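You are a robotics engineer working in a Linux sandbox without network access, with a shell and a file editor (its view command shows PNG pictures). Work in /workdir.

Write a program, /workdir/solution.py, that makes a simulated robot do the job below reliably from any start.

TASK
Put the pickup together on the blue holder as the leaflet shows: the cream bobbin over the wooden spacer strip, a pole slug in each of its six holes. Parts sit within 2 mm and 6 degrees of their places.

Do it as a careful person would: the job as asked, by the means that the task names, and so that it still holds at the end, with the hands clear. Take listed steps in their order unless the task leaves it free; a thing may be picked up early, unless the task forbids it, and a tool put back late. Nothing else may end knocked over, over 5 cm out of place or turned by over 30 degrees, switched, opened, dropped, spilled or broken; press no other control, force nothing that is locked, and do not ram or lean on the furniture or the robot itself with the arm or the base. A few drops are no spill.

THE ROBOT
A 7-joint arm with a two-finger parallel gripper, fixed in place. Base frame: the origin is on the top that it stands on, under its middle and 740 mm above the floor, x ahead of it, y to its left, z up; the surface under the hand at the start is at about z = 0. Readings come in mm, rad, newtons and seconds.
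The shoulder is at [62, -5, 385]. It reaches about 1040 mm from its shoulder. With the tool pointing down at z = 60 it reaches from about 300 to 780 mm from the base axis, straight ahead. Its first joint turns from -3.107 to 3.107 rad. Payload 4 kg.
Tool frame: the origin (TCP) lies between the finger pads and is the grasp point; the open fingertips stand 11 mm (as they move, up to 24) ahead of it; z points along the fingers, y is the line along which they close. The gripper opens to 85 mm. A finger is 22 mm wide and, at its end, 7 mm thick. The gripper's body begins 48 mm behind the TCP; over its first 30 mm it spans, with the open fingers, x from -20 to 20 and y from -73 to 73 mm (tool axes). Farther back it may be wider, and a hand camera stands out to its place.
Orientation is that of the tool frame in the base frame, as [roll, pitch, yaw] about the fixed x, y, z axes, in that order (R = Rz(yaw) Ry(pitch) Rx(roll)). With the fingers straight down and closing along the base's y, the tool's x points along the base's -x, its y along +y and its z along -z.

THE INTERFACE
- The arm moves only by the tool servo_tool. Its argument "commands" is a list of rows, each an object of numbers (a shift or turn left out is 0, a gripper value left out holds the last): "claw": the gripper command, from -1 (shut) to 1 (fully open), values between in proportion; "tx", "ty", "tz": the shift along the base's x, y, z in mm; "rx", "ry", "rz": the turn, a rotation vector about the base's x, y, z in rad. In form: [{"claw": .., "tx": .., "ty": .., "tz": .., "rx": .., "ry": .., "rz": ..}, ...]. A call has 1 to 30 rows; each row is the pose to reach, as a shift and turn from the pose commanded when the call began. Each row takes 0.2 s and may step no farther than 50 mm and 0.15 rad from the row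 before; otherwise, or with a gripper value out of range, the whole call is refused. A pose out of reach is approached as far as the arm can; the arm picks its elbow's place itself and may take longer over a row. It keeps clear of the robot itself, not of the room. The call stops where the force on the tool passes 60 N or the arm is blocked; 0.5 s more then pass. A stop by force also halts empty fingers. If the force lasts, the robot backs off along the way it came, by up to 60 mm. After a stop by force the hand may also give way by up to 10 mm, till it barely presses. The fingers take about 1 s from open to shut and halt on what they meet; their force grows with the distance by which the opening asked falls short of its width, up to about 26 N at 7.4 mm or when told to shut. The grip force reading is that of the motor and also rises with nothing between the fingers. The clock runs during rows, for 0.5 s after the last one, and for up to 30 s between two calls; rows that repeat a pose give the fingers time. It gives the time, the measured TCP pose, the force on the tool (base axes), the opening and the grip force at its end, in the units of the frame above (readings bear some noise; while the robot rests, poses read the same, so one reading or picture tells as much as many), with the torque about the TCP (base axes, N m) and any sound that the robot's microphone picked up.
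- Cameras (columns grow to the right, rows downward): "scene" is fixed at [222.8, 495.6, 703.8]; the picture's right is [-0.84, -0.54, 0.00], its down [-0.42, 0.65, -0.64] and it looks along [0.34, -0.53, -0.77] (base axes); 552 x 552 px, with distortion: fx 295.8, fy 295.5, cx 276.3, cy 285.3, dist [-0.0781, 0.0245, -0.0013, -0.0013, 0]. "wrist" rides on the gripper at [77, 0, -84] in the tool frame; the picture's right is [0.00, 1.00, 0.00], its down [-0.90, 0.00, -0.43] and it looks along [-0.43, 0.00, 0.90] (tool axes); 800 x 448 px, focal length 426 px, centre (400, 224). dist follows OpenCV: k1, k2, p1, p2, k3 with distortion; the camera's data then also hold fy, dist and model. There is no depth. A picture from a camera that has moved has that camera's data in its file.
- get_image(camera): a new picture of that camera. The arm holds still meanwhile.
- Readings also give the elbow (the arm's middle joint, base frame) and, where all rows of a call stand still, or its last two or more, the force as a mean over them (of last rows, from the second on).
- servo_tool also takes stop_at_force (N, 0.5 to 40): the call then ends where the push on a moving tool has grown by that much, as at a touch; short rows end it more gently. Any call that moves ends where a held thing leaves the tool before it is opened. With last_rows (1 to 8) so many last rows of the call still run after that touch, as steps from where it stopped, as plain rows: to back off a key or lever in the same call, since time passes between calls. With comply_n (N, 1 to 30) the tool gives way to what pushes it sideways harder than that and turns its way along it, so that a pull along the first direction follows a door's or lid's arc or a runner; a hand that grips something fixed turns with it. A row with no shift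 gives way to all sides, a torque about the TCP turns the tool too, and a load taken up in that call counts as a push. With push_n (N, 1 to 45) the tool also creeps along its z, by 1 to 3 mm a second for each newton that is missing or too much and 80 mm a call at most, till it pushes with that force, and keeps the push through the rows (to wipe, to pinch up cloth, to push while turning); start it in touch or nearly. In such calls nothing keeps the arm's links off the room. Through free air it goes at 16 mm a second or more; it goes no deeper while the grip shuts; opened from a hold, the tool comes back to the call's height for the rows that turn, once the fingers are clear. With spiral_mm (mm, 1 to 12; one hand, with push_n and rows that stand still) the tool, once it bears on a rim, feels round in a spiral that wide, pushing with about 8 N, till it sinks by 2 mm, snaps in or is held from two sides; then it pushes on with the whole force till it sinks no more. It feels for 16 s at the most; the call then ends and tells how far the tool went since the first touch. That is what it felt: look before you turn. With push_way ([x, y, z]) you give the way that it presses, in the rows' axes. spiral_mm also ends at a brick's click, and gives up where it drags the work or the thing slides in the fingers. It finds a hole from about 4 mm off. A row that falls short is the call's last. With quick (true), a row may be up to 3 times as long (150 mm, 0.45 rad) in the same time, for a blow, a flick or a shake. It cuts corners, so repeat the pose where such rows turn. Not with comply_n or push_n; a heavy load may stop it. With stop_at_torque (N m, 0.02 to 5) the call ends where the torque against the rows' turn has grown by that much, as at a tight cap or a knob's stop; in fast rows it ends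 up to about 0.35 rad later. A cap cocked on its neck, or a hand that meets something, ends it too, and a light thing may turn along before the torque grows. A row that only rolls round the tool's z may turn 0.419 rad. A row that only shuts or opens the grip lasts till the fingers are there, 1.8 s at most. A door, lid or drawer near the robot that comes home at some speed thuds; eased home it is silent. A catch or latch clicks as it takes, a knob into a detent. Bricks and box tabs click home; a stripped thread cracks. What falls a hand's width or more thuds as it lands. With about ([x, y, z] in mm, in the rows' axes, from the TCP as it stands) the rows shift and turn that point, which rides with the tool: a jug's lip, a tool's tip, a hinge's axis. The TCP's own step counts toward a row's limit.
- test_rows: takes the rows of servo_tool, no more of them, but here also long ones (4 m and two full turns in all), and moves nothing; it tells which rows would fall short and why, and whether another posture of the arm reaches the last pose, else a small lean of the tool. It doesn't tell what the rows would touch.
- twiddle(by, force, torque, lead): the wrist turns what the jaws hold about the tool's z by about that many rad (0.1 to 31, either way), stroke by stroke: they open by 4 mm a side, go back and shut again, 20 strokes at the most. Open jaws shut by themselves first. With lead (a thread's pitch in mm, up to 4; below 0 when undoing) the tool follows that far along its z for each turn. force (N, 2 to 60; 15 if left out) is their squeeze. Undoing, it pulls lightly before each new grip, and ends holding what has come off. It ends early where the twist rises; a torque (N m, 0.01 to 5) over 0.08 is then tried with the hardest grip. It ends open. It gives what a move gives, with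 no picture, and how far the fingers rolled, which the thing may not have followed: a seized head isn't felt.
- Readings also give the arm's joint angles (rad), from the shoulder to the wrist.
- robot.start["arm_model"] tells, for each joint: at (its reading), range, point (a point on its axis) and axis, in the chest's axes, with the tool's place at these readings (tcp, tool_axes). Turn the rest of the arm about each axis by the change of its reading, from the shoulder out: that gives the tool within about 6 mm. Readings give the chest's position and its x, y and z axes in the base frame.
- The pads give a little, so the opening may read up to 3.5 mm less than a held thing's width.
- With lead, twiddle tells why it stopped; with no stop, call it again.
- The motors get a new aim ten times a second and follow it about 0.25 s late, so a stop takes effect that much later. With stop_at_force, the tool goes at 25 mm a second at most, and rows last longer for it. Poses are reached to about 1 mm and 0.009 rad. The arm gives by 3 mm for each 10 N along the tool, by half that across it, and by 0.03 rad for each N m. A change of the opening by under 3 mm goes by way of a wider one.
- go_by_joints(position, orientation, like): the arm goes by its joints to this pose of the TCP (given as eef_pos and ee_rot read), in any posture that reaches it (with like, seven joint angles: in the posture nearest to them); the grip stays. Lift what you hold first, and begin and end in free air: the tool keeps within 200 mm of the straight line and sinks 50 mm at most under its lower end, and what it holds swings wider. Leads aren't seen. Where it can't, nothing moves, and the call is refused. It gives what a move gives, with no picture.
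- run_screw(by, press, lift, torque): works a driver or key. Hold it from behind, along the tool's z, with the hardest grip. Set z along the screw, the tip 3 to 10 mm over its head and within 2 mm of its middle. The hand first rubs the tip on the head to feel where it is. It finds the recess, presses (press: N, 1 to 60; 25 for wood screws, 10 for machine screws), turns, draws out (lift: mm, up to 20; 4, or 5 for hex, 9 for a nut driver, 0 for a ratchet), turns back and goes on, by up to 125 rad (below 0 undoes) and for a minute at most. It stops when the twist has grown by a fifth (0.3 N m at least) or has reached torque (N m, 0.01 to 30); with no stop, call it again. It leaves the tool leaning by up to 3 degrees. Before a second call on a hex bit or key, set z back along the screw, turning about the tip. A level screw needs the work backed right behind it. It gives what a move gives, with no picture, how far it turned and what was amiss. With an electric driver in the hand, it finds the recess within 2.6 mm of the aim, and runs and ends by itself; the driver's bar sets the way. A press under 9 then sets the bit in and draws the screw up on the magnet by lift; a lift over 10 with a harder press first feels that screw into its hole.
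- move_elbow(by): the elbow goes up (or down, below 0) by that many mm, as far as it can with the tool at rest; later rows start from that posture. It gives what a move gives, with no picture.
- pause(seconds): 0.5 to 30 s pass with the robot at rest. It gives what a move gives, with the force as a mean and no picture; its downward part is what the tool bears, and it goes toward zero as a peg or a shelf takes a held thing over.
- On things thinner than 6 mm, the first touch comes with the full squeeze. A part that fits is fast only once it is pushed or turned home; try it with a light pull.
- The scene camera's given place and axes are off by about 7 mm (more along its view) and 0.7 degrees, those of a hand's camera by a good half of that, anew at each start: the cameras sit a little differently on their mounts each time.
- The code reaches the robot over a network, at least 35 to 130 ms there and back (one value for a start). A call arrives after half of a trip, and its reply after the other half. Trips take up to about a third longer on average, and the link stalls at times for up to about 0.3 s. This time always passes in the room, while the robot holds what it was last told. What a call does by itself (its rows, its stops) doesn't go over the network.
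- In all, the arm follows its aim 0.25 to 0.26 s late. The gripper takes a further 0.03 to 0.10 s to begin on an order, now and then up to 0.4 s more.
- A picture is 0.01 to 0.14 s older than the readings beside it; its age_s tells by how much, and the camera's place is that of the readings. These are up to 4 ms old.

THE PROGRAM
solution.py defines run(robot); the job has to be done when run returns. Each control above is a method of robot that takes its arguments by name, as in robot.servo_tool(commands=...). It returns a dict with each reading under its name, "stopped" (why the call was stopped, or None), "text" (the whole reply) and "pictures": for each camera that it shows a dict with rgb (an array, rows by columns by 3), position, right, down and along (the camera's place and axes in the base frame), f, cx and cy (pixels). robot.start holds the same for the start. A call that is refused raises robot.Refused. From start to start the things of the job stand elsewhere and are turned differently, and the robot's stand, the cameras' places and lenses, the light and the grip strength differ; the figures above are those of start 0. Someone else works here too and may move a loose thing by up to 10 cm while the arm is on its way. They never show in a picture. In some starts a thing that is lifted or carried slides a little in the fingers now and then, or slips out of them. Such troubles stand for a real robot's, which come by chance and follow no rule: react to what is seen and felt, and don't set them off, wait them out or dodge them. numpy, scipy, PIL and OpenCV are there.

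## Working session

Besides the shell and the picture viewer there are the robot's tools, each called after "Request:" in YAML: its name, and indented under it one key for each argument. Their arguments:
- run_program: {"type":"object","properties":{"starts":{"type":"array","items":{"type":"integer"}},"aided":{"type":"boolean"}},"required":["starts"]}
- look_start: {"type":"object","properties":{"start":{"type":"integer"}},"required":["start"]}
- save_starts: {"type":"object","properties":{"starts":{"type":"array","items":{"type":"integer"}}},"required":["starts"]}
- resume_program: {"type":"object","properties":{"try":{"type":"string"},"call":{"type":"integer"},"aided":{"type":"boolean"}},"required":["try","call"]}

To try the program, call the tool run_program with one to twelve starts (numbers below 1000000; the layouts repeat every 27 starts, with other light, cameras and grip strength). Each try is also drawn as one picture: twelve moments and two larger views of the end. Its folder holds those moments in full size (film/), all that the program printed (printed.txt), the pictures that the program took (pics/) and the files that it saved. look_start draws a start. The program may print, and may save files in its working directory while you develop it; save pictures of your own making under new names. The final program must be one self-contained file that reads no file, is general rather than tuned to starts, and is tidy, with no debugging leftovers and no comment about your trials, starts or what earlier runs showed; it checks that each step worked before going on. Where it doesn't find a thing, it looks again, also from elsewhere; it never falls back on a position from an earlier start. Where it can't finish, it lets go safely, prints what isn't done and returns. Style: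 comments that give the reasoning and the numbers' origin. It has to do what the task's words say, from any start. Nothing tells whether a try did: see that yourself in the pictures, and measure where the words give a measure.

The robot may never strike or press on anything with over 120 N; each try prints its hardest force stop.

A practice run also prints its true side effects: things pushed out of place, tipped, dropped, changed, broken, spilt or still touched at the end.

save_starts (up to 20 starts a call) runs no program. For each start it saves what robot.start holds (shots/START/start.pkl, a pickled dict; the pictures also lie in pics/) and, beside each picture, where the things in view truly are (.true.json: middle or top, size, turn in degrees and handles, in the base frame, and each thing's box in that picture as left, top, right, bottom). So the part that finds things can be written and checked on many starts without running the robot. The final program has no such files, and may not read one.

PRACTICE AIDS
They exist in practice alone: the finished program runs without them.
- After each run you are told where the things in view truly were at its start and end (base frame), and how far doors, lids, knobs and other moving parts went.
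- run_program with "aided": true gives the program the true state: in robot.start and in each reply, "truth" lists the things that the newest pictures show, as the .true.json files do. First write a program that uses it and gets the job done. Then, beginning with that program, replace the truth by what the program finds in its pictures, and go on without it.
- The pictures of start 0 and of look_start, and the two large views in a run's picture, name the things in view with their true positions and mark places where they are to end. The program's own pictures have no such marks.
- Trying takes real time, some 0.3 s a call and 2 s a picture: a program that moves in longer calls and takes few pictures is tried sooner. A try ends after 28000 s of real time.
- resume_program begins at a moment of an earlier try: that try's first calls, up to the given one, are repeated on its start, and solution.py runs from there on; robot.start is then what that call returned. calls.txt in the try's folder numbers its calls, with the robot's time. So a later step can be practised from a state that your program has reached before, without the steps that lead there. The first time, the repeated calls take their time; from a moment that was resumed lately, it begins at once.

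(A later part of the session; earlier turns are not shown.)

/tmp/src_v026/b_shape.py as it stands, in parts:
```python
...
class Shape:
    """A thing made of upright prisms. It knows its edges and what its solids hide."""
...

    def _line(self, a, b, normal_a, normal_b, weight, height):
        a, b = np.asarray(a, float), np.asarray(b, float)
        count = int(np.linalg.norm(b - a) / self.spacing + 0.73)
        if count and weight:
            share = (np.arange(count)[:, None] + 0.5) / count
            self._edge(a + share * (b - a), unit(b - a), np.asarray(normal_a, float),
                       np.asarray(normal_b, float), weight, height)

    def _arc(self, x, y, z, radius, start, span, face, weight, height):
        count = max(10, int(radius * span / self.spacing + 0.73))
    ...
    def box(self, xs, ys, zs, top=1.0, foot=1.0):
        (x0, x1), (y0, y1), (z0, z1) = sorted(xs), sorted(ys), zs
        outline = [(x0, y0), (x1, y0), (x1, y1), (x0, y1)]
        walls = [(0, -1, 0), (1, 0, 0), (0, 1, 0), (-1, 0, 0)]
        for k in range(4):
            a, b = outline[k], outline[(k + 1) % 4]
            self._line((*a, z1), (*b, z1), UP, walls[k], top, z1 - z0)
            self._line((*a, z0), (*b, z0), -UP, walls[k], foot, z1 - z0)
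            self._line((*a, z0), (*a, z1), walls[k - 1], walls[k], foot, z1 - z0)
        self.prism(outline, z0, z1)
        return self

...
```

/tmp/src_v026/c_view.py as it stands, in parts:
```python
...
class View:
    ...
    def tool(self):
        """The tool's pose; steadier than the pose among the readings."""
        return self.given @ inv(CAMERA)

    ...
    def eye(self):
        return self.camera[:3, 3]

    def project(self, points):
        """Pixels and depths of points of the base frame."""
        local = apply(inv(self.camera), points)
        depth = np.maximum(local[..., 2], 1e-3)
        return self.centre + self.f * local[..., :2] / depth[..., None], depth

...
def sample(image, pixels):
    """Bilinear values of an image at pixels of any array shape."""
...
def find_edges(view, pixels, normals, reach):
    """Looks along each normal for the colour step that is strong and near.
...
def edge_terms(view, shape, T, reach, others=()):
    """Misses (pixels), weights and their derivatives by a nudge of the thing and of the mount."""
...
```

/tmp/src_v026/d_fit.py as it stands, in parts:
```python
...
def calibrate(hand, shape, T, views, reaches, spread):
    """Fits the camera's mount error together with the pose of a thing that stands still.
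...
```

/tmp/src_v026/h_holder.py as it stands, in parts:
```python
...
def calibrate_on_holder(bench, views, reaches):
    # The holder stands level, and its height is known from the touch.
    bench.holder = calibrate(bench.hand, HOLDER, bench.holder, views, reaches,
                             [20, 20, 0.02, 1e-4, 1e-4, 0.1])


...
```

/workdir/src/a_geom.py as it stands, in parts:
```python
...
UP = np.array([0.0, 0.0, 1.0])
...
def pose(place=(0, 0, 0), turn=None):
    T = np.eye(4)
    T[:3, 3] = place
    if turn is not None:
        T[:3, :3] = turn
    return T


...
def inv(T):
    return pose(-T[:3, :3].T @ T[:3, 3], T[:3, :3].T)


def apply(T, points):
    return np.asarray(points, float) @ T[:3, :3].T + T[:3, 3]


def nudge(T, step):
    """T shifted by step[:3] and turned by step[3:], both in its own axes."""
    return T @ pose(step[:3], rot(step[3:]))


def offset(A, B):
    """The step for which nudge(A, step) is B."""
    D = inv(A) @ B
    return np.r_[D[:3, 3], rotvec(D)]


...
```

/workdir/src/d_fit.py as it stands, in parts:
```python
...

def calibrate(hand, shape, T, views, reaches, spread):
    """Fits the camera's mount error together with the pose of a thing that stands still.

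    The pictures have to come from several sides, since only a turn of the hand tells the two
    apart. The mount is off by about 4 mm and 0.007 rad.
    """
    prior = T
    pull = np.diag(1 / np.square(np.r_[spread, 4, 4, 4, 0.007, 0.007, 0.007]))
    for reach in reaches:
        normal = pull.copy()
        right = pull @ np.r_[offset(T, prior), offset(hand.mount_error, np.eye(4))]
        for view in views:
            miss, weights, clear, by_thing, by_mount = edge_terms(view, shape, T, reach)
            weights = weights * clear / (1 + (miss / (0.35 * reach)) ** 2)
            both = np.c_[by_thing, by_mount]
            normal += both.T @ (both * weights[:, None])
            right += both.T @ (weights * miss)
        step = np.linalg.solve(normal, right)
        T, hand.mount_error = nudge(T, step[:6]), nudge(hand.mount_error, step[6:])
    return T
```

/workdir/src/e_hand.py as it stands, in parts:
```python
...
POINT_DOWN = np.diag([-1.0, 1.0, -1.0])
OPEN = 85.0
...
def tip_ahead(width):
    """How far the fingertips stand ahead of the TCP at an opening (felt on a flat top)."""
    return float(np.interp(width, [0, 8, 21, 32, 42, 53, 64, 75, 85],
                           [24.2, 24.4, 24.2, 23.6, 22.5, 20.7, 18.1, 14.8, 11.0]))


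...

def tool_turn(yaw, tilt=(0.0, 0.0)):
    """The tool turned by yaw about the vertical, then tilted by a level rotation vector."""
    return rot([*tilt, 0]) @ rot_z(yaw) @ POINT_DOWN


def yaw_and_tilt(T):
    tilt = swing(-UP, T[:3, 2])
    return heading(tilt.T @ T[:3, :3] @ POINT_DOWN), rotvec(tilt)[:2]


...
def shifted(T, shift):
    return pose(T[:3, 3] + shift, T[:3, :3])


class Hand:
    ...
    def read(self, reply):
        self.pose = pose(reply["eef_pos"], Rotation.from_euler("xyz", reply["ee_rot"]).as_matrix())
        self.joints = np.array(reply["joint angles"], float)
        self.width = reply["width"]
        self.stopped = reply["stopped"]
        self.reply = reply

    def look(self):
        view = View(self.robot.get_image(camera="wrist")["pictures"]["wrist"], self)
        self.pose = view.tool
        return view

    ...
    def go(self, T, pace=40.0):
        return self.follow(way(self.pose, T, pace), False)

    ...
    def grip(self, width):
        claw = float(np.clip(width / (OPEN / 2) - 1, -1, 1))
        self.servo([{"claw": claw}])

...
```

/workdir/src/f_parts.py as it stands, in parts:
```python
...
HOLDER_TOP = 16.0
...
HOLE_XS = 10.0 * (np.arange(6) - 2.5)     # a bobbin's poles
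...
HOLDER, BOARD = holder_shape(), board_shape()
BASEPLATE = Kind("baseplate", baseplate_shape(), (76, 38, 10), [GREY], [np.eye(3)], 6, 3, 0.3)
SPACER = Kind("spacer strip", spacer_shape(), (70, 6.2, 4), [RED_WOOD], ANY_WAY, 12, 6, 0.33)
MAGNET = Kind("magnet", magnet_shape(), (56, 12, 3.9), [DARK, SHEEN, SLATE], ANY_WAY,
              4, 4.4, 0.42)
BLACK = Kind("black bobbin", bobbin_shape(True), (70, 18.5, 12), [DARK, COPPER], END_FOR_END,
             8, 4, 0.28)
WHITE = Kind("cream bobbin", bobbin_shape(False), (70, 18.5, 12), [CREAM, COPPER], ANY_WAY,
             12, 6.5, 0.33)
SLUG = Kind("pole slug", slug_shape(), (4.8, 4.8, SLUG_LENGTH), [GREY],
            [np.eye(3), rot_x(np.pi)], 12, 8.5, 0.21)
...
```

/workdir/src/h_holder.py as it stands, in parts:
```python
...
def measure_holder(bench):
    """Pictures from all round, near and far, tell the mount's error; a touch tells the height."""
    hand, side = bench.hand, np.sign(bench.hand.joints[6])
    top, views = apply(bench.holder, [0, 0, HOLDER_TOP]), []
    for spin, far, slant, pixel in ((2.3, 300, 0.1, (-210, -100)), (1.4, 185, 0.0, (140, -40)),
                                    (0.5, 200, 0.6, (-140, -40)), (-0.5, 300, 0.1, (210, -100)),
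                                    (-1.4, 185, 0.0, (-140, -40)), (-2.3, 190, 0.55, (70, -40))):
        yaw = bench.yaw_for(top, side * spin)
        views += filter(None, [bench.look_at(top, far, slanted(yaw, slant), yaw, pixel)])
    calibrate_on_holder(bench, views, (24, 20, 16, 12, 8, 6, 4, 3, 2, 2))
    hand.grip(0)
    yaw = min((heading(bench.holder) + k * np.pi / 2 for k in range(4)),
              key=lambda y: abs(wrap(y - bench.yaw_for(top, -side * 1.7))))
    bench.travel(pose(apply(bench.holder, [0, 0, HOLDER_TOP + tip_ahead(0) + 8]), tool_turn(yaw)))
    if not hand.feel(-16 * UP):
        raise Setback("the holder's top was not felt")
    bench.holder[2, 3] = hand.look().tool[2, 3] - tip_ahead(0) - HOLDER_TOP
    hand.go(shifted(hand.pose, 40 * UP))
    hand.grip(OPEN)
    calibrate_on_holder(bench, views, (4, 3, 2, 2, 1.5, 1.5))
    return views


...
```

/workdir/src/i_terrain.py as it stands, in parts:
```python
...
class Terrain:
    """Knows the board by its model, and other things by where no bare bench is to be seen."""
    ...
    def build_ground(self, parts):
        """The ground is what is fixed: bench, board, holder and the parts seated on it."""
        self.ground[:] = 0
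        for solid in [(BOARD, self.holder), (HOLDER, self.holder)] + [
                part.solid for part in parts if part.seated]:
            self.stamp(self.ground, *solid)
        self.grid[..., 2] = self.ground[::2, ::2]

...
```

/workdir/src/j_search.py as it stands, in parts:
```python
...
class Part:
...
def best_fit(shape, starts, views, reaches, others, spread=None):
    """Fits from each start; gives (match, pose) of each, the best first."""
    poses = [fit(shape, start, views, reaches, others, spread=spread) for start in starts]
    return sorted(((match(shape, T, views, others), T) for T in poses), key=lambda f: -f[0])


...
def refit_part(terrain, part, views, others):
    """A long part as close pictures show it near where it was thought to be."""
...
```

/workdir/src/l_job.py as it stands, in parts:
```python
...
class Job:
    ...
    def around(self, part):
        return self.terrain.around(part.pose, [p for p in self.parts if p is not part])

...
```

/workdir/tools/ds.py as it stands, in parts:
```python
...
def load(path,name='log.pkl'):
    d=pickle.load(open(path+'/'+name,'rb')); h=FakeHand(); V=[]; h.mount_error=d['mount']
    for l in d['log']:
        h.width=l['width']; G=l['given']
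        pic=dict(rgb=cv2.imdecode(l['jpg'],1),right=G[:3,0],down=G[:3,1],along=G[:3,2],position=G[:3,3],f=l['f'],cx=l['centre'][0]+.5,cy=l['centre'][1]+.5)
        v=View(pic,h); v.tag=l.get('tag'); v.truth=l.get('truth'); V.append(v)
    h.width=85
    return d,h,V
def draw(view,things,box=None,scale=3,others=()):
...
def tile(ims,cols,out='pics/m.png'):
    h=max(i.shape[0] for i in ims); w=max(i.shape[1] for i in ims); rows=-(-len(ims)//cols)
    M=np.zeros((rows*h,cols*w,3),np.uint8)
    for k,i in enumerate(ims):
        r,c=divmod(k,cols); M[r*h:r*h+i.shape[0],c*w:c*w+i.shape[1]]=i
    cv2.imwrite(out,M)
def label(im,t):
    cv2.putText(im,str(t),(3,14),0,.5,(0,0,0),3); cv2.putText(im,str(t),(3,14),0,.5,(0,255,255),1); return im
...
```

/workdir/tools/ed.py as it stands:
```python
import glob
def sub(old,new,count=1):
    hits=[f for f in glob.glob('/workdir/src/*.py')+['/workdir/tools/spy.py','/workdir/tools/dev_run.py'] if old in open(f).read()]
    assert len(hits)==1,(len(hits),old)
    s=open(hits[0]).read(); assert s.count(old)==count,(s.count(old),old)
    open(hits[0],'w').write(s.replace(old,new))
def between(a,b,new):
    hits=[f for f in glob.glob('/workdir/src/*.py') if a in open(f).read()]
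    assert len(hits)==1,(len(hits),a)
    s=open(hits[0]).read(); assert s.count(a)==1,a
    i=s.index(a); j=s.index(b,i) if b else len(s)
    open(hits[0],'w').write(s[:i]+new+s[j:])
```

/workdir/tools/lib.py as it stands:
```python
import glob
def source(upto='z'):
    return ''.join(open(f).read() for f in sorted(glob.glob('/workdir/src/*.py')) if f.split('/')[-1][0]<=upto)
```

```bash
cd /workdir; cat tools/ds.py tools/see.py; python3 - <<'E'
import pickle,numpy as np,cv2
out=[]
for s,tag in ((8,475),(8,490),(5,None),(22,None)):
    d=pickle.load(open(f'/workdir/runs/027_start{s}/log.pkl','rb'))['log']
    L=[v for v in d if (v['tag']>=tag if tag else 4<v['width']<5.2)]
    v=L[0] if tag else L[1]
    im=cv2.imdecode(v['jpg'],1); print(v['tag'],v['width'])
    out.append(cv2.resize(im[190:400,280:520],None,fx=2.5,fy=2.5,interpolation=cv2.INTER_CUBIC))
cv2.imwrite('/workdir/pics/m.png',np.vstack([np.hstack(out[:2]),np.hstack(out[2:])])[...,::-1])
E
```

```text
import sys,pickle,time,glob,os
sys.path.insert(0,'/workdir/tools')
from lib import source
exec(source())
np.set_printoptions(precision=2,suppress=True,linewidth=200)
class FakeHand:
    def __init__(s): s.mount_error=np.eye(4); s.width=85; s.spin=0; s.pose=pose([450,200,200],POINT_DOWN)
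def load(path,name='log.pkl'):
    d=pickle.load(open(path+'/'+name,'rb')); h=FakeHand(); V=[]; h.mount_error=d['mount']
    for l in d['log']:
        h.width=l['width']; G=l['given']
        pic=dict(rgb=cv2.imdecode(l['jpg'],1),right=G[:3,0],down=G[:3,1],along=G[:3,2],position=G[:3,3],f=l['f'],cx=l['centre'][0]+.5,cy=l['centre'][1]+.5)
        v=View(pic,h); v.tag=l.get('tag'); v.truth=l.get('truth'); V.append(v)
    h.width=85
    return d,h,V
def draw(view,things,box=None,scale=3,others=()):
    im=cv2.resize(view.rgb[...,::-1],None,fx=scale,fy=scale,interpolation=cv2.INTER_CUBIC)
    for k,(shape,T) in enumerate(things):
        _,_,px,_,_=edges_in_view(view,shape,T,others)
        for p in px: cv2.circle(im,tuple(np.round(((p+.5)*scale-.5)*16).astype(int).tolist()),16,[(0,0,255),(0,255,0),(255,0,255),(255,255,0)][k%4],-1,cv2.LINE_AA,4)
    if box is not None:
        c,(w,h)=box; x,y=int((c[0]-w/2)*scale),int((c[1]-h/2)*scale); im=cv2.copyMakeBorder(im,900*scale,900*scale,900*scale,900*scale,cv2.BORDER_CONSTANT)
        x=int(np.clip(x,-900*scale,1200*scale)); y=int(np.clip(y,-900*scale,900*scale))
        im=im[y+900*scale:y+900*scale+h*scale,x+900*scale:x+900*scale+w*scale].copy()
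    return im
def tile(ims,cols,out='pics/m.png'):
    h=max(i.shape[0] for i in ims); w=max(i.shape[1] for i in ims); rows=-(-len(ims)//cols)
    M=np.zeros((rows*h,cols*w,3),np.uint8)
    for k,i in enumerate(ims):
        r,c=divmod(k,cols); M[r*h:r*h+i.shape[0],c*w:c*w+i.shape[1]]=i
    cv2.imwrite(out,M)
def label(im,t):
    cv2.putText(im,str(t),(3,14),0,.5,(0,0,0),3); cv2.putText(im,str(t),(3,14),0,.5,(0,255,255),1); return im
SH={'pickup baseplate':(baseplate_shape(),22),'spacer strip':(spacer_shape(),4),'bar magnet':(magnet_shape(),4),'black bobbin':(bobbin_shape(True),12),'cream bobbin':(bobbin_shape(False),12),'pole slug':(slug_shape(),14)}
def first_truth(d):
    out=[]
    for t in d['truth']:
        if t['name'] in SH and not any(o['name']==t['name'] and (t['name']!='pole slug' or np.linalg.norm(np.subtract(o['centre'],t['centre']))<4 or sum(q['name']=='pole slug' for q in out)>=6) for o in out): out.append(t)
    return out
# see.py run tag tag ... [w h scale]: crops round the fingertips (closed) or the holder/whole (open)
exec(open('/workdir/tools/ds.py').read())
def near(V,tag): return min(V,key=lambda v:abs(v.tag-tag))
def show(run,tags,box=(260,200),scale=1,at=None,cols=4,things=lambda v:[]):
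    d,h,V=load('runs/'+run); ims=[]
    for t in tags:
        v=near(V,t); p=apply(v.tool,[0,0,30]) if at is None else (apply(d['holder'],[0,0,35]) if isinstance(at,str) else np.array(at,float))
        ims.append(label(draw(v,things(v),(v.project(p)[0],box),scale),f'{run[-2:]} {v.tag}'))
    return ims
476 14.1
492 4.5
292 4.2
324 4.8
```

View /workdir/pics/m.png

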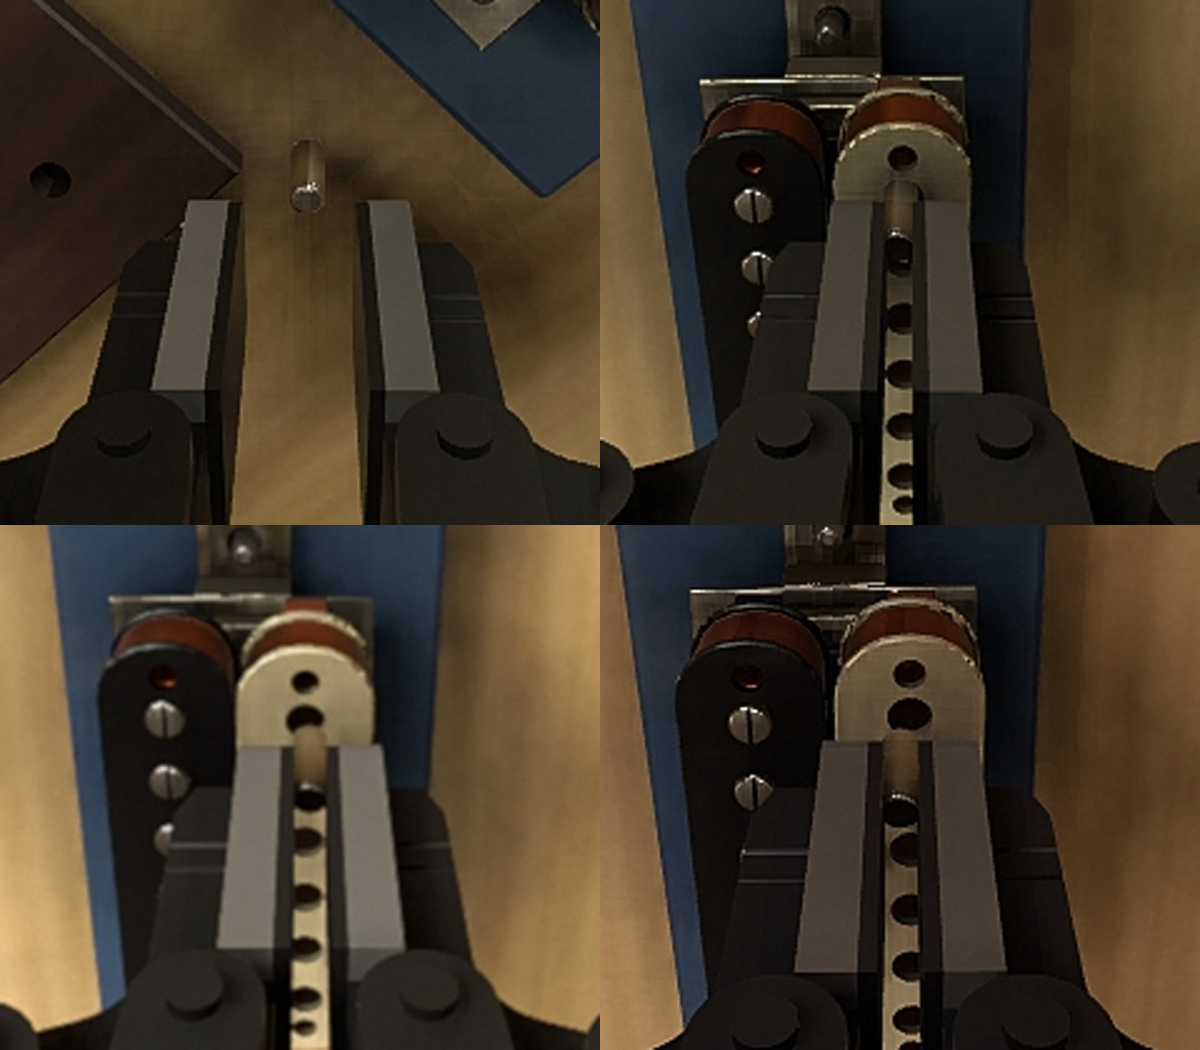

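```bash
cd /workdir; cat > /tmp/fing.py <<'E'
exec(open('/workdir/tools/see.py').read())
import glob
def face_shape(width,inner=1.6,outer=7.6,x=11.0,t0=0.0,length=18.75):
    s=Shape(1.0); tip=tip_ahead(width)+t0
    for sg in (1,-1):
        s._line((x,sg*(width/2+inner),tip-1.5),(x,sg*(width/2+inner),tip-length+2),(1,0,0),(1,0,0),1,0)
    n=len(s.edges)
    for sg in (1,-1):
        s._line((x,sg*(width/2+inner+1),tip),(x,sg*(width/2+outer-1),tip),(1,0,0),(1,0,0),1,0)
    return s,n
for run in sorted(glob.glob('runs/027*'))+sorted(glob.glob('runs/025*')):
    d,h,V=load(run); res=[]
    for v in V:
        if not (v.width<5.3): continue
        s,n=face_shape(v.width); P=apply(v.tool,s.edges[:,:3]); px,dep=v.project(P)
        nor=np.where(np.arange(len(P))[:,None]<n,[[1,0]],[[0,1]]).astype(float)
        m,c=find_edges(v,px,nor,3); mm=m*dep/v.f
        a,b=np.median(mm[:n//2]),np.median(mm[n//2:n])
        res.append((v.width,(a+b)/2,(a-b)/2,np.median(mm[n:])))
    res=np.array(res); z=res[:,0]<1
    tr=[t for t in d['truth'] if 'holder' in t['name']][0]['centre']
    print(run[5:],'holder err',(d['holder'][:3,3]-[*tr[:2],8.7]),'shut',res[z][0,1:], 'held',np.median(res[~z,1:],0) if (~z).any() else '',res[~z,1:].std(0) if (~z).any() else '')
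E
python3 /tmp/fing.py
```

```text
027_start1 holder err [ 0.17  0.23 -0.08] shut [-0.01 -0.39 -0.43] held [ 0.14 -0.32  0.14] [0.12 0.13 0.2 ]
027_start15 holder err [-0.07  0.03  0.02] shut [ 0.06 -0.89  0.15] held  
027_start19 holder err [ 0.06 -0.09 -0.24] shut [-0.07 -0.82 -0.25] held [-0.18 -0.6   0.1 ] [0.01 0.07 0.24]
027_start22 holder err [0.15 0.05 0.02] shut [-0.1  -0.72 -0.25] held [-0.17 -0.59  0.09] [0.01 0.11 0.21]
027_start3 holder err [-0.17 -0.21 -0.14] shut [-0.16 -0.83 -0.05] held [ 0.03 -0.7   0.33] [0.02 0.09 0.25]
027_start4 holder err [ 0.26 -0.27 -0.08] shut [ 0.1  -0.81  0.6 ] held  
027_start5 holder err [ 0.03  0.33 -0.06] shut [ 0.11 -0.88  0.26] held [-0.03 -0.67  0.1 ] [0.01 0.16 0.39]
027_start8 holder err [ 0.64  0.2  -0.3 ] shut [-0.03  0.16  0.12] held [-0.29  0.15  0.21] [0.09 0.08 0.33]
027_start9 holder err [-0.26  0.36 -0.1 ] shut [-0.12 -0.78  0.29] held [-0.02 -0.71  0.28] [0.01 0.07 0.18]
025_start0 holder err [-0.48  0.17 -0.27] shut [-0.34 -0.4   0.07] held [ 0.18 -0.71 -0.07] [0.01 0.08 0.32]
025_start10 holder err [-0.09 -0.19 -0.07] shut [ 0.25 -0.36  0.17] held  
025_start11 holder err [ 0.44 -0.26 -0.13] shut [-0.46 -0.35 -0.14] held [ 0.16 -0.61  0.09] [0.01 0.01 0.16]
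025_start21 holder err [0.24 0.22 0.02] shut [ 0.01 -0.26 -0.29] held [-0.17 -0.37  0.13] [0.18 0.12 0.42]
025_start23 holder err [-0.42  0.37 -0.3 ] shut [-0.01 -0.86  0.08] held  
025_start26 holder err [ 0.53 -0.14  0.07] shut [-0.13 -0.8   0.06] held  
025_start4 holder err [ 0.18 -0.36 -0.12] shut [-0.01 -0.4   0.03] held [-0.08 -0.05 -0.43] [0.06 0.06 0.37]
025_start6 holder err [-0.09  0.34 -0.15] shut [-0.06 -0.88  0.3 ] held [-0.23 -0.63  0.22] [0.2  0.16 0.27]
025_start7 holder err [ 0.24 -0.16 -0.33] shut [ 0.41 -0.39 -0.03] held [ 0.   -0.71  0.05] [0.01 0.08 0.11]
```

```bash
cd /workdir; cat > /tmp/s.py <<'E'
exec(open('/workdir/tools/see.py').read())
d,h,V=load('runs/027_start8')
L=[v for v in V if 745<v.tag<826 and v.width<5.5]
zmin=min(v.tool[2,3] for v in L)
L=[v for v in L if v.tool[2,3]<zmin+1.0]
ims=[]
for v in L[:8]:
    p=apply(v.tool,[6,0,32]); ims.append(label(draw(v,[],(v.project(p)[0],(60,80)),5),f'{v.tag} {v.tool[2,3]:.1f}'))
tile(ims,4)
E
python3 /tmp/s.py
```

```text
(no output)
```

View /workdir/pics/m.png

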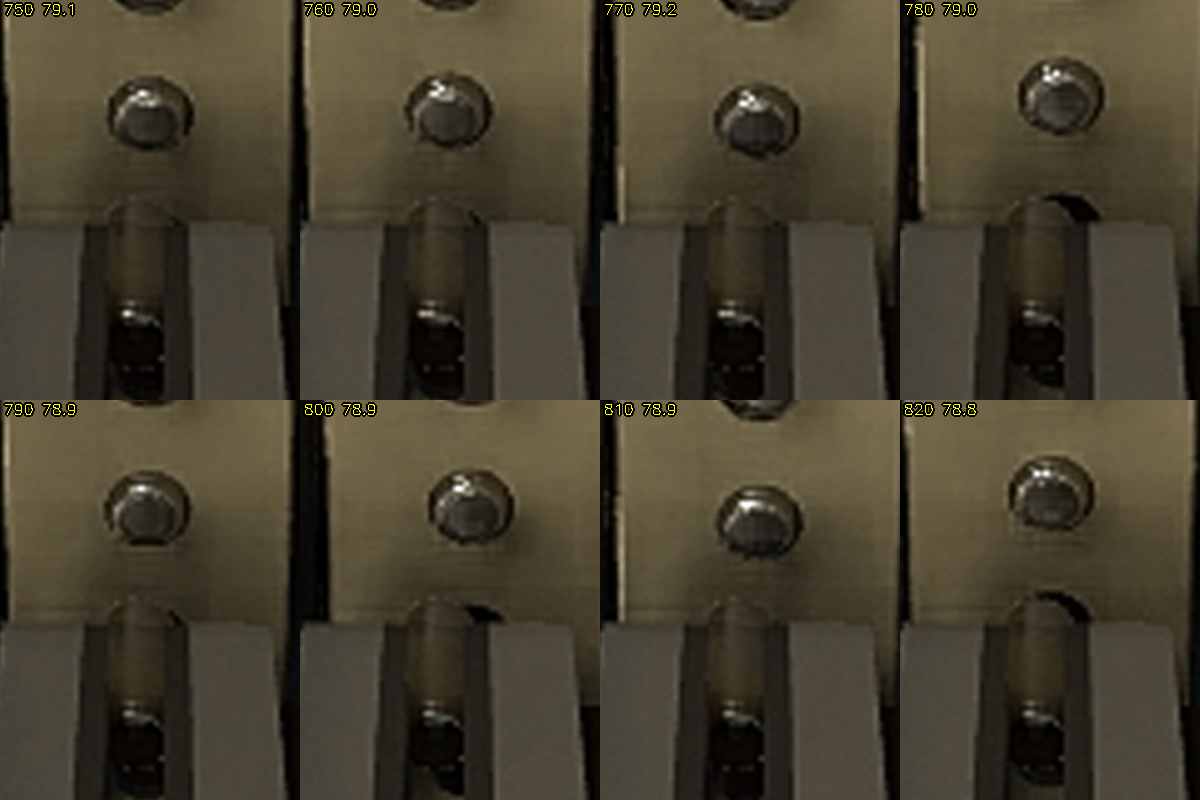

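```bash
cd /workdir; cat > /tmp/s.py <<'E'
exec(open('/workdir/tools/see.py').read())
d,h,V=load('runs/027_start8')
L=[v for v in V if 738<v.tag<826 and v.width<5.5]
t=[t for t in L[0].truth if t['name']=='cream bobbin'][0]; print(t['centre'],t.get('turn'),t.keys())
H=d['holder']; C=H@pose([0,9.6,30])
ims=[]
for v in L[:14]:
    sc,T=best_fit(WHITE.shape,[C@pose([x,y,0]) for x in (-1,0,1) for y in (-1,0,1)],[v],(4,3,2,1.5,1.5),[(BLACK.shape,H@pose([0,-9.6,30]))],[0.7,0.7,0.02,2e-4,2e-4,0.01])[0]
    holes=apply(inv(v.tool)@T,[(x,0,12) for x in HOLE_XS]); k=np.abs(holes[:,0]-6).argmin()
    print(v.tag,round(sc,2),offset(C,T)[[0,1,5]],holes[k],np.degrees(yaw_and_tilt(v.tool)[1]))
    if v.tag in(750,760): 
        p=apply(v.tool,[10,0,32]); ims.append(label(draw(v,[(WHITE.shape,T),(SLUG.shape,v.tool@pose([6,0,33.8],POINT_DOWN))],(v.project(p)[0],(90,130)),6),f'{v.tag}'))
tile(ims,2)
E
python3 /tmp/s.py
```

```text
[471.0, 387.0, 45.0] None dict_keys(['name', 'centre', 'size', 'yaw', 'tilt', 'foot_top_z'])
741 0.71 [-1.36 -1.8  -0.  ] [ 5.82 -0.18 42.5 ] [ 0.09 -0.24]
743 0.66 [-1.59 -1.63 -0.  ] [ 5.27  0.32 34.79] [ 0.12 -0.25]
745 0.67 [-1.25 -1.74  0.  ] [ 4.75 -0.64 33.4 ] [ 0.13 -0.24]
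747 0.67 [-1.51 -1.71 -0.  ] [ 5.49  0.3  32.18] [ 0.14 -0.25]
750 0.65 [-1.39 -1.83  0.  ] [ 4.6  -0.18 28.69] [ 0.13 -0.24]
753 0.7 [-1.42 -1.78 -0.  ] [ 4.81 -0.31 34.9 ] [ 0.13 -0.24]
755 0.71 [-1.52 -1.84 -0.  ] [ 5.73  0.56 33.3 ] [ 0.11 -0.24]
757 0.63 [-1.32 -1.93 -0.  ] [ 6.31 -0.03 32.6 ] [ 0.14 -0.25]
760 0.64 [-1.33 -1.84  0.  ] [ 4.95 -0.33 28.6 ] [ 0.12 -0.24]
763 0.69 [-1.3  -1.84  0.  ] [ 5.33 -0.68 34.11] [ 0.13 -0.23]
765 0.66 [-1.47 -1.94 -0.  ] [ 4.41 -0.01 33.12] [ 0.11 -0.22]
767 0.67 [-1.45 -1.72 -0.  ] [ 5.15  1.01 32.19] [ 0.12 -0.24]
770 0.66 [-1.27 -1.9  -0.  ] [ 4.08  0.26 28.79] [ 0.15 -0.24]
773 0.67 [-1.49 -1.77 -0.  ] [ 4.41  0.05 33.81] [ 0.11 -0.23]
```

View /workdir/pics/m.png

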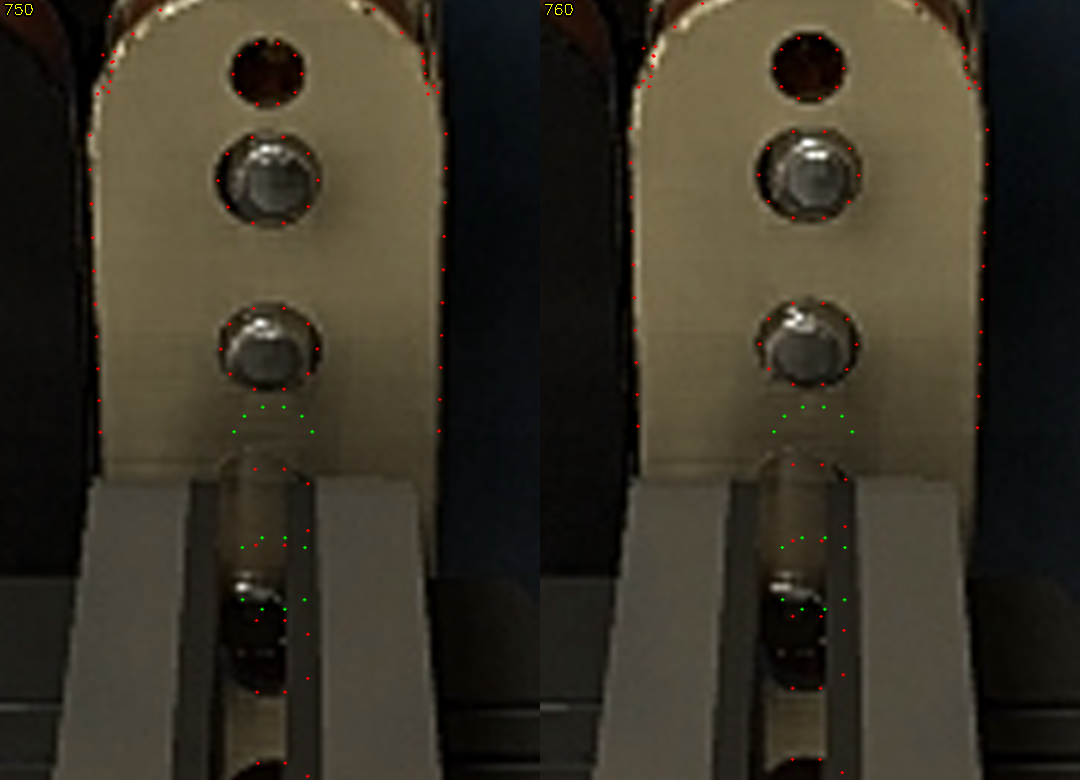

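```bash
cd /workdir; cat > /tmp/fing2.py <<'E'
exec(open('/workdir/tools/see.py').read())
import glob
rows=[];ims=[]
for run in sorted(glob.glob('runs/027*'))+sorted(glob.glob('runs/025*')):
    d,h,V=load(run); v=[v for v in V if v.width<1][0]; tip=tip_ahead(0)
    z,y=np.mgrid[4:-24:-0.1,-14:14:0.1]
    px,_=v.project(apply(v.tool,np.dstack([11+0*y,y,tip+z])))
    im=sample(v.image,px); g=np.linalg.norm(np.gradient(im[60:200].mean(0),axis=0),axis=1)
    ys=y[0]
    sh=np.arange(-20,21); c=[(np.roll(g,-s)*np.roll(g,-s)[::-1])[45:-45].sum() for s in sh]; s=sh[np.argmax(c)]
    from scipy.signal import find_peaks
    pk=find_peaks(g,prominence=g.max()*0.12)[0]
    col=np.r_[140+s-60:140+s-30,140+s+30:140+s+60]
    gz=np.linalg.norm(np.gradient(im[:,col].mean(1),axis=0),axis=1); pz=find_peaks(gz,prominence=gz.max()*0.15)[0]
    print(run[5:],f'w {v.width:.1f} shift {s*0.1-0.05:.2f}',(ys[pk]-s*0.1+0.05).round(2),z[pz,0].round(1))
    ims.append(label((cv2.resize(im,None,fx=.7,fy=.7)[...,::-1]**.7*255).astype(np.uint8).copy(),run[-2:]))
tile(ims,6)
E
python3 /tmp/fing2.py
```

```text
027_start1 w 0.0 shift 0.45 [-12.85  -5.65  -0.85   0.75   5.85  10.75] [  0.9  -3.1  -3.9  -6.7 -10.1]
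027_start15 w 0.2 shift 0.05 [-10.95  -5.85  -0.85   0.85   5.55] [ -0.1  -5.2  -9.7 -17.  -18.7 -21.4 -23.2]
027_start19 w 0.1 shift -0.15 [-10.45  -5.75  -0.75   0.85   5.75] [  2.9   0.7  -4.8  -7.7  -9.7 -10.9 -12.6 -15.2 -16.5 -21.2]
027_start22 w 0.0 shift -0.15 [-5.75 -0.85  0.85  5.65 10.25] [ -1.8  -4.3 -12.2 -14.7]
027_start3 w 0.0 shift -0.05 [-9.85 -5.65 -0.85  0.65  5.75  8.55] [  0.   -4.2  -6.4 -17.7]
027_start4 w 0.0 shift 0.15 [-5.65 -0.85  0.75  5.85] [-3.1]
027_start5 w 0.0 shift 0.05 [-10.55  -5.85  -0.65   0.75   5.65] [ -1.9  -5.2 -10.5 -15.3 -21.4]
027_start8 w 0.0 shift -1.15 [-11.05  -5.65  -0.65   0.85   5.75   8.75] [  0.   -4.4  -6.1 -10.2 -17.9 -22.9]
027_start9 w 0.0 shift -0.15 [-12.85  -5.55  -0.75   0.85   5.75  10.55] [ -0.6  -1.7  -3.4  -4.6  -6.9 -10.  -18.2]
025_start0 w 0.1 shift 0.15 [-12.95  -5.65  -0.75   0.75   5.65  10.55  12.85] [-3.  -5.5 -9.8]
025_start10 w 0.2 shift -0.25 [-5.65 -0.85  0.65  5.75  8.15] [ -0.3  -4.8  -8.  -15.4 -18. ]
025_start11 w 0.2 shift 0.15 [-10.05  -5.75  -0.65   0.75   5.85  12.85] [  0.   -3.   -4.8 -10.3 -15.4]
025_start21 w 0.2 shift -0.65 [-10.15  -5.55  -0.75   0.75   5.85] [  0.7  -1.4  -2.4  -3.7  -8.4 -10.9 -13.2 -14.7 -17.6 -19.5]
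025_start23 w 0.1 shift -0.05 [-5.75 -0.75  0.85  5.45 10.55] [ -1.2  -3.5  -4.8 -12.5 -15.9 -22. ]
025_start26 w 0.0 shift -0.15 [-13.05  -5.75  -0.75   0.75   5.65  10.45] [  0.2  -4.7 -11.6 -13.1]
025_start4 w 0.0 shift 0.55 [-5.65 -0.95  0.65  5.75] [-3.3]
025_start6 w 0.1 shift -0.15 [-10.75  -7.15  -5.85  -0.65   0.85   5.65   8.35] [ -1.9  -3.7  -6.2 -10.2 -13.3]
025_start7 w 0.2 shift -0.15 [-10.25  -5.55  -0.75   0.75   5.95   8.55] [  0.8  -4.5  -7.8 -13.1 -16.3 -23.1]
```

View /workdir/pics/m.png

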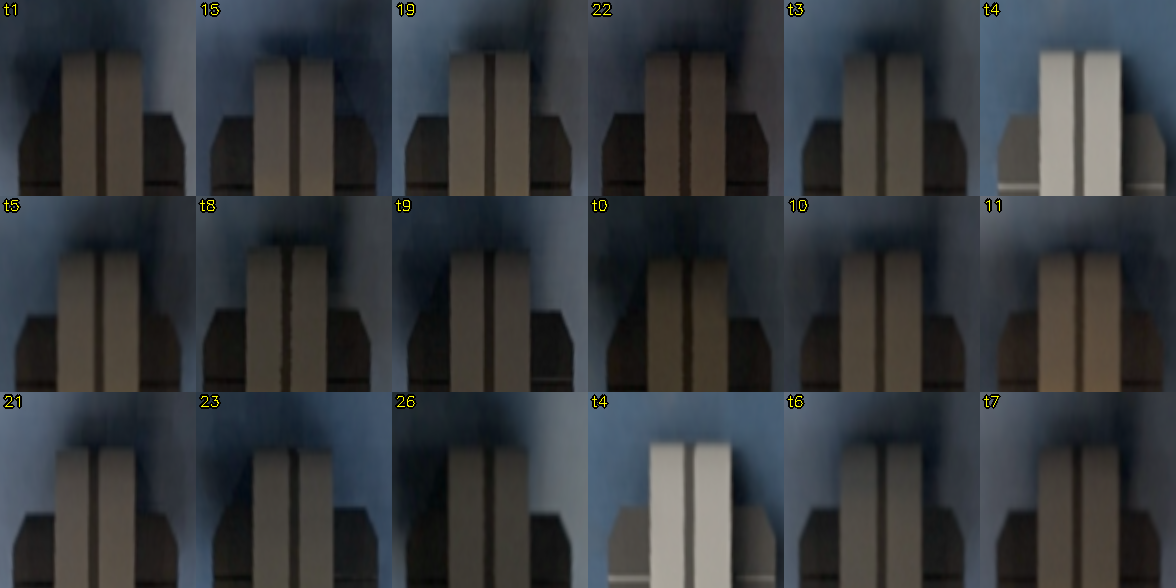

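```bash
cd /workdir; cat > /tmp/fing3.py <<'E'
exec(open('/workdir/tools/see.py').read())
import glob
allr=[]
for run in sorted(glob.glob('runs/027*'))+sorted(glob.glob('runs/025*')):
    d,h,V=load(run); out={}
    for v in V:
        if v.width>30: continue
        tip=tip_ahead(v.width)
        z,y=np.mgrid[-1.5:-8:-0.1,2.2:4.4:0.2]
        P=np.concatenate([np.dstack([11.5+0*y,s*(y+v.width/2),tip+z]) for s in (1,-1)],1)
        im=sample(v.image,v.project(apply(v.tool,P))[0]).mean(1); g=np.linalg.norm(np.gradient(im,axis=0),axis=1)
        out.setdefault(0 if v.width<1 else 5 if v.width<7 else 14 if v.width<17 else 22,[]).append(z[g.argmax(),0])
    print(run[5:],{k:(round(float(np.median(x)),1),len(x)) for k,x in sorted(out.items())})
    allr.append([np.median(out[k]) if k in out else np.nan for k in (0,5,14,22)])
allr=np.array(allr); print(np.nanmean(allr,0),np.nanstd(allr,0), np.nanmean(allr-allr[:,:1],0))
E
python3 /tmp/fing3.py
```

```text
027_start1 {0: (-4.8, 1), 5: (-4.0, 39), 14: (-3.9, 31), 22: (-3.8, 31)}
027_start15 {0: (-6.1, 1), 5: (-4.6, 5), 14: (-4.1, 3)}
027_start19 {0: (-4.5, 1), 5: (-4.2, 340), 14: (-4.0, 50), 22: (-4.1, 12)}
027_start22 {0: (-5.2, 1), 5: (-4.3, 43), 14: (-4.0, 26), 22: (-3.7, 22)}
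027_start3 {0: (-1.5, 1), 5: (-4.6, 35), 14: (-4.6, 26), 22: (-4.3, 11)}
027_start4 {0: (-3.9, 1)}
027_start5 {0: (-5.0, 1), 5: (-4.6, 39), 14: (-4.6, 26), 22: (-4.4, 11)}
027_start8 {0: (-3.9, 1), 5: (-4.0, 246), 14: (-3.6, 35), 22: (-3.6, 11)}
027_start9 {0: (-5.2, 1), 5: (-4.3, 42), 14: (-4.2, 39), 22: (-4.1, 23)}
025_start0 {0: (-6.3, 1), 5: (-5.4, 39), 14: (-4.9, 26), 22: (-5.0, 11)}
025_start10 {0: (-5.1, 1), 5: (-5.0, 5), 14: (-4.4, 3), 22: (-4.9, 3)}
025_start11 {0: (-5.4, 1), 5: (-4.4, 29), 14: (-4.5, 23), 22: (-4.4, 11)}
025_start21 {0: (-5.2, 1), 5: (-4.8, 36), 14: (-4.8, 39)}
025_start23 {0: (-5.8, 1)}
025_start26 {0: (-5.7, 1)}
025_start4 {0: (-3.9, 1), 5: (-4.3, 3), 14: (-4.1, 7)}
025_start6 {0: (-4.7, 1), 5: (-4.3, 35), 14: (-3.9, 21), 22: (-3.8, 16)}
025_start7 {0: (-5.2, 1), 5: (-4.6, 30), 14: (-4.5, 20), 22: (-4.3, 18)}
[-4.86 -4.49 -4.27 -4.2 ] [1.06 0.37 0.36 0.43] [0.   0.31 0.53 0.53]
```

```bash
cd /workdir; cp -r src /tmp/src_v027; cat > /tmp/e.py <<'E'
exec(open('/workdir/tools/ed.py').read())
between('def calibrate(hand','', '''def calibrate(hand, shape, T, views, reaches, spread):
    """Fits the camera's mount error together with the pose of a thing that stands still.

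    The pictures have to come from several sides, since only a turn of the hand tells the two
    apart. The mount is off by about 4 mm and 0.007 rad. The thing alone leaves up to 1 mm of error
    to the side, just where it matters: at the fingers. A picture of the shut fingers removes it.
    """
    prior = T
    pull = np.diag(1 / np.square(np.r_[spread, 4, 4, 4, 0.007, 0.007, 0.007]))
    for reach in reaches:
        normal = pull.copy()
        right = pull @ np.r_[offset(T, prior), offset(hand.mount_error, np.eye(4))]
        for view in views:
            seen = (SHUT_FINGERS, view.tool) if view.width < 1 else (shape, T)
            miss, weights, clear, by_thing, by_mount = edge_terms(view, *seen, reach)
            weights = weights * clear / (1 + (miss / (0.35 * reach)) ** 2)
            both = np.c_[by_thing, by_mount]
            if view.width < 1:
                both *= [0, 0, 0, 0, 0, 0, 1, 0, 0, 0, 1, 1]
            normal += both.T @ (both * weights[:, None])
            right += both.T @ (weights * miss)
        step = np.linalg.solve(normal, right)
        T, hand.mount_error = nudge(T, step[:6]), nudge(hand.mount_error, step[6:])
    return T
''')
sub('def _line(self','def line(self'); 
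import re
p='/workdir/src/b_shape.py'; s=open(p).read().replace('self._line(','self.line('); s=s.replace('''                       np.asarray(normal_b, float), weight, height)
''','''                       np.asarray(normal_b, float), weight, height)
        return self
''').replace('''                self.line((-half, s * radius, z), (half, s * radius, z), face * UP, (0, s, 0),
                           weight''','''                self.line((-half, s * radius, z), (half, s * radius, z), face * UP, (0, s, 0),
                          weight'''); open(p,'w').write(s)
sub('''def tool_turn(yaw''','''def shut_fingers():
    """The outer edges of the fingertips' light faces, weighted to count more than all else."""
    shape = Shape(0.5)
    for y in (5.7, -5.7):
        shape.line((11.5, y, 4), (11.5, y, 18), (1, 0, 0), (1, 0, 0), 30, 0)
    return shape


SHUT_FINGERS = shut_fingers()


def tool_turn(yaw''')
sub('''    bench.holder[2, 3] = hand.look().tool[2, 3] - tip_ahead(0) - HOLDER_TOP
    hand.go(shifted(hand.pose, 40 * UP))
    hand.grip(OPEN)
    calibrate_on_holder(bench, views, (4, 3, 2, 2, 1.5, 1.5))''','''    views.append(hand.look())
    bench.holder[2, 3] = hand.pose[2, 3] - tip_ahead(0) - HOLDER_TOP
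    hand.go(shifted(hand.pose, 40 * UP))
    views.append(hand.look())
    hand.grip(OPEN)
    calibrate_on_holder(bench, views, (6, 4, 3, 2, 2, 1.5, 1.5))''')
E
python3 /tmp/e.py; cat > /tmp/cal.py <<'E'
exec(open('/workdir/tools/see.py').read())
import glob
def shift(v):
    tip=tip_ahead(0); z,y=np.mgrid[-5:-18:-0.1,-14:14.01:0.05]
    im=sample(v.image,v.project(apply(v.tool,np.dstack([11+0*y,y,tip+z])))[0]); g=np.linalg.norm(np.gradient(im.mean(0),axis=0),axis=1)
    sh=np.arange(-40,41); return 0.05*sh[np.argmax([(np.roll(g,-s)*np.roll(g,-s)[::-1])[120:-120].sum() for s in sh])]
E0=[];E1=[]
for run in sorted(glob.glob('runs/027*'))+sorted(glob.glob('runs/025*')):
    d,h,V=load(run); k=[i for i,v in enumerate(V) if v.width<1][0]; f=V[k]
    tr=[t for t in d['truth'] if 'holder' in t['name']][0]['centre']
    m0=h.mount_error.copy(); s0=shift(f); views=V[k-6:k+19]
    T=calibrate(h,HOLDER,d['holder'],V[k-6:k+1],(6,4,3,2,2,1.5,1.5),[20, 20, 0.02, 1e-4, 1e-4, 0.1])
    T=calibrate(h,HOLDER,T,views,(3,2,1.5,1.5),[20, 20, 0.02, 1e-4, 1e-4, 0.1])
    e0,e1=(d['holder'][:2,3]-tr[:2]),(T[:2,3]-tr[:2]); E0.append(e0);E1.append(e1)
    print(run[5:],f'{s0:.2f}>{shift(f):.2f}',e0,e1,offset(m0,h.mount_error)*[1,1,1,100,100,100])
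print(np.std(E0),np.std(E1))
E
python3 /tmp/cal.py
```

```text
027_start1 0.45>-0.10 [0.17 0.23] [-0.03  0.32] [-0.97  0.35 -0.02  0.11  0.36  0.02]
027_start15 0.00>0.10 [-0.07  0.03] [-0.08  0.02] [ 0.18  0.04  0.01  0.01 -0.07 -0.  ]
027_start19 -0.10>0.05 [ 0.06 -0.09] [ 0.08 -0.09] [ 0.3   0.04  0.    0.   -0.1  -0.  ]
027_start22 -0.15>0.00 [0.15 0.05] [0.16 0.04] [ 0.27  0.01  0.01  0.   -0.09 -0.01]
027_start3 -0.05>-0.15 [-0.17 -0.21] [-0.17 -0.2 ] [-0.13 -0.01 -0.02 -0.01  0.05  0.01]
027_start4 0.20>-0.10 [ 0.26 -0.27] [ 0.23 -0.27] [-0.45  0.13 -0.03  0.04  0.15  0.  ]
027_start5 0.05>0.05 [0.03 0.33] [0.03 0.33] [ 0.03  0.02 -0.01  0.   -0.01 -0.  ]
027_start8 -1.10>0.00 [0.64 0.2 ] [0.4  0.07] [ 1.85  0.43  0.09  0.19 -0.62 -0.07]
027_start9 -0.10>-0.10 [-0.26  0.36] [-0.26  0.37] [-0.03 -0.   -0.02 -0.01  0.01 -0.  ]
025_start0 0.15>-0.05 [-0.48  0.17] [-0.48  0.2 ] [-0.37 -0.07  0.   -0.03  0.13  0.02]
025_start10 -0.25>-0.10 [-0.09 -0.19] [-0.1  -0.19] [ 0.24  0.03  0.03  0.01 -0.09  0.  ]
025_start11 0.15>0.00 [ 0.44 -0.26] [ 0.45 -0.25] [-0.3  -0.06 -0.04 -0.02  0.11  0.  ]
025_start21 -0.65>-0.10 [0.24 0.22] [0.18 0.24] [ 0.9  -0.07  0.11 -0.05 -0.31  0.  ]
025_start23 -0.05>0.05 [-0.42  0.37] [-0.4   0.34] [ 0.23 -0.03 -0.01 -0.01 -0.09 -0.01]
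025_start26 -0.15>0.00 [ 0.53 -0.14] [ 0.49 -0.09] [ 0.36  0.24 -0.03  0.09 -0.14 -0.06]
025_start4 0.50>-0.10 [ 0.18 -0.36] [ 0.18 -0.35] [-1.06 -0.05 -0.21 -0.05  0.41  0.08]
025_start6 -0.15>0.05 [-0.09  0.34] [-0.14  0.33] [ 0.31  0.15 -0.01  0.05 -0.11  0.01]
025_start7 -0.05>-0.10 [ 0.24 -0.16] [ 0.24 -0.16] [-0.05 -0.   -0.01 -0.    0.02  0.  ]
0.27125985201123215 0.2540707218433403
```

```bash
cd /workdir; cat > /tmp/s.py <<'E'
exec(open('/workdir/tools/see.py').read())
import glob,re
ims=[]
for run in sorted(glob.glob('runs/027*'))+['runs/025_start0','runs/025_start6','runs/025_start11','runs/025_start7']:
    txt=open(run+'/out.txt').read()
    a=re.findall(r'== magnet call (\d+)',txt); b=re.findall(r'== black bobbin call (\d+)',txt)
    if not b: continue
    d,h,V=load(run); H=d['holder']; k=[i for i,v in enumerate(V) if v.width<1][0]
    ter=Terrain(H,V[k+1:k+19]); out=[]
    for tag in (int(a[0]),int(b[0])):
        views=[v for v in V if v.tag<=tag][-3:]
        P=best_fit(BASEPLATE.shape,[H@pose([x,y,16]) for x in(-1,1) for y in (-1,1)],views,(4,3,2,1.5,1.5),[],[0.7,0.7,0.02,2e-4,2e-4,0.01])[0][1]
        parts=[Part(BASEPLATE,P,1),Part(SPACER,P@pose([0,9.6,10]),1)]
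        for p in parts: p.seated=True
        ter.build_ground(parts)
        m=Part(MAGNET,P@pose([0,0,10]),0); f=refit_part(ter,m,views,ter.around(m.pose,parts))
        mid=[np.median(sample(v.image,v.project(apply(m.pose,[(x,y,4) for x in range(-20,21,5) for y in (-2,0,2)]))[0]),0).mean() for v in views]
        out.append(f'{f.score:.2f} {offset(m.pose,f.pose)[:3].round(1)} {np.round(mid,2)}')
        if len(ims)<16: ims.append(label(draw(views[1],[],(views[1].project(m.middle)[0],(200,200)),1),run[-2:]))
    print(run[5:],'| empty',out[0],'| full',out[1])
tile(ims,6)
E
python3 /tmp/s.py
```

```text
027_start1 | empty 0.13 [-0.4 -0.3  0.6] [0.58 0.56 0.8 ] | full 0.68 [-0.9 -0.1  0.8] [0.31 0.33 0.27]
027_start19 | empty 0.20 [-0.6  0.1  1.3] [0.55 0.26 0.72] | full 0.53 [-0.2  0.2  2.5] [0.27 0.23 0.24]
027_start22 | empty 0.19 [ 2.3  0.1 -2.6] [0.45 0.22 0.63] | full 0.55 [-0.4  0.4  1.1] [0.23 0.17 0.14]
027_start3 | empty 0.26 [ 3.3 -0.2 -2.2] [0.48 0.35 0.74] | full 0.58 [ 0.1 -0.8  1.5] [0.28 0.1  0.12]
027_start5 | empty 0.12 [-0.6 -0.3  1.2] [0.4  0.23 0.47] | full 0.59 [-0.3 -0.2  1.2] [0.22 0.18 0.17]
027_start8 | empty 0.21 [ 0.4 -0.7 -0.4] [0.45 0.22 0.52] | full 0.57 [0.2 0.4 0.6] [0.21 0.13 0.17]
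027_start9 | empty 0.12 [-0.7  0.1  2.1] [0.45 0.41 0.64] | full 0.68 [0.1 0.8 1. ] [0.08 0.32 0.25]
025_start0 | empty 0.14 [-0.6  0.9 -0.2] [0.56 0.2  0.52] | full 0.63 [ 0.4 -0.4  0.3] [0.33 0.29 0.24]
025_start6 | empty 0.13 [-0.4  1.1 -0.7] [0.47 0.36 0.69] | full 0.60 [-0.4 -0.3  0.7] [0.34 0.22 0.22]
025_start11 | empty 0.08 [ 0.1 -0.4  0.2] [0.6  0.72 0.6 ] | full 0.53 [-0.4  0.3  1.2] [0.3  0.35 0.32]
025_start7 | empty 0.15 [ 1.4  0.  -2. ] [0.43 0.34 0.64] | full 0.65 [-0.4  0.3 -0. ] [0.26 0.19 0.17]
```

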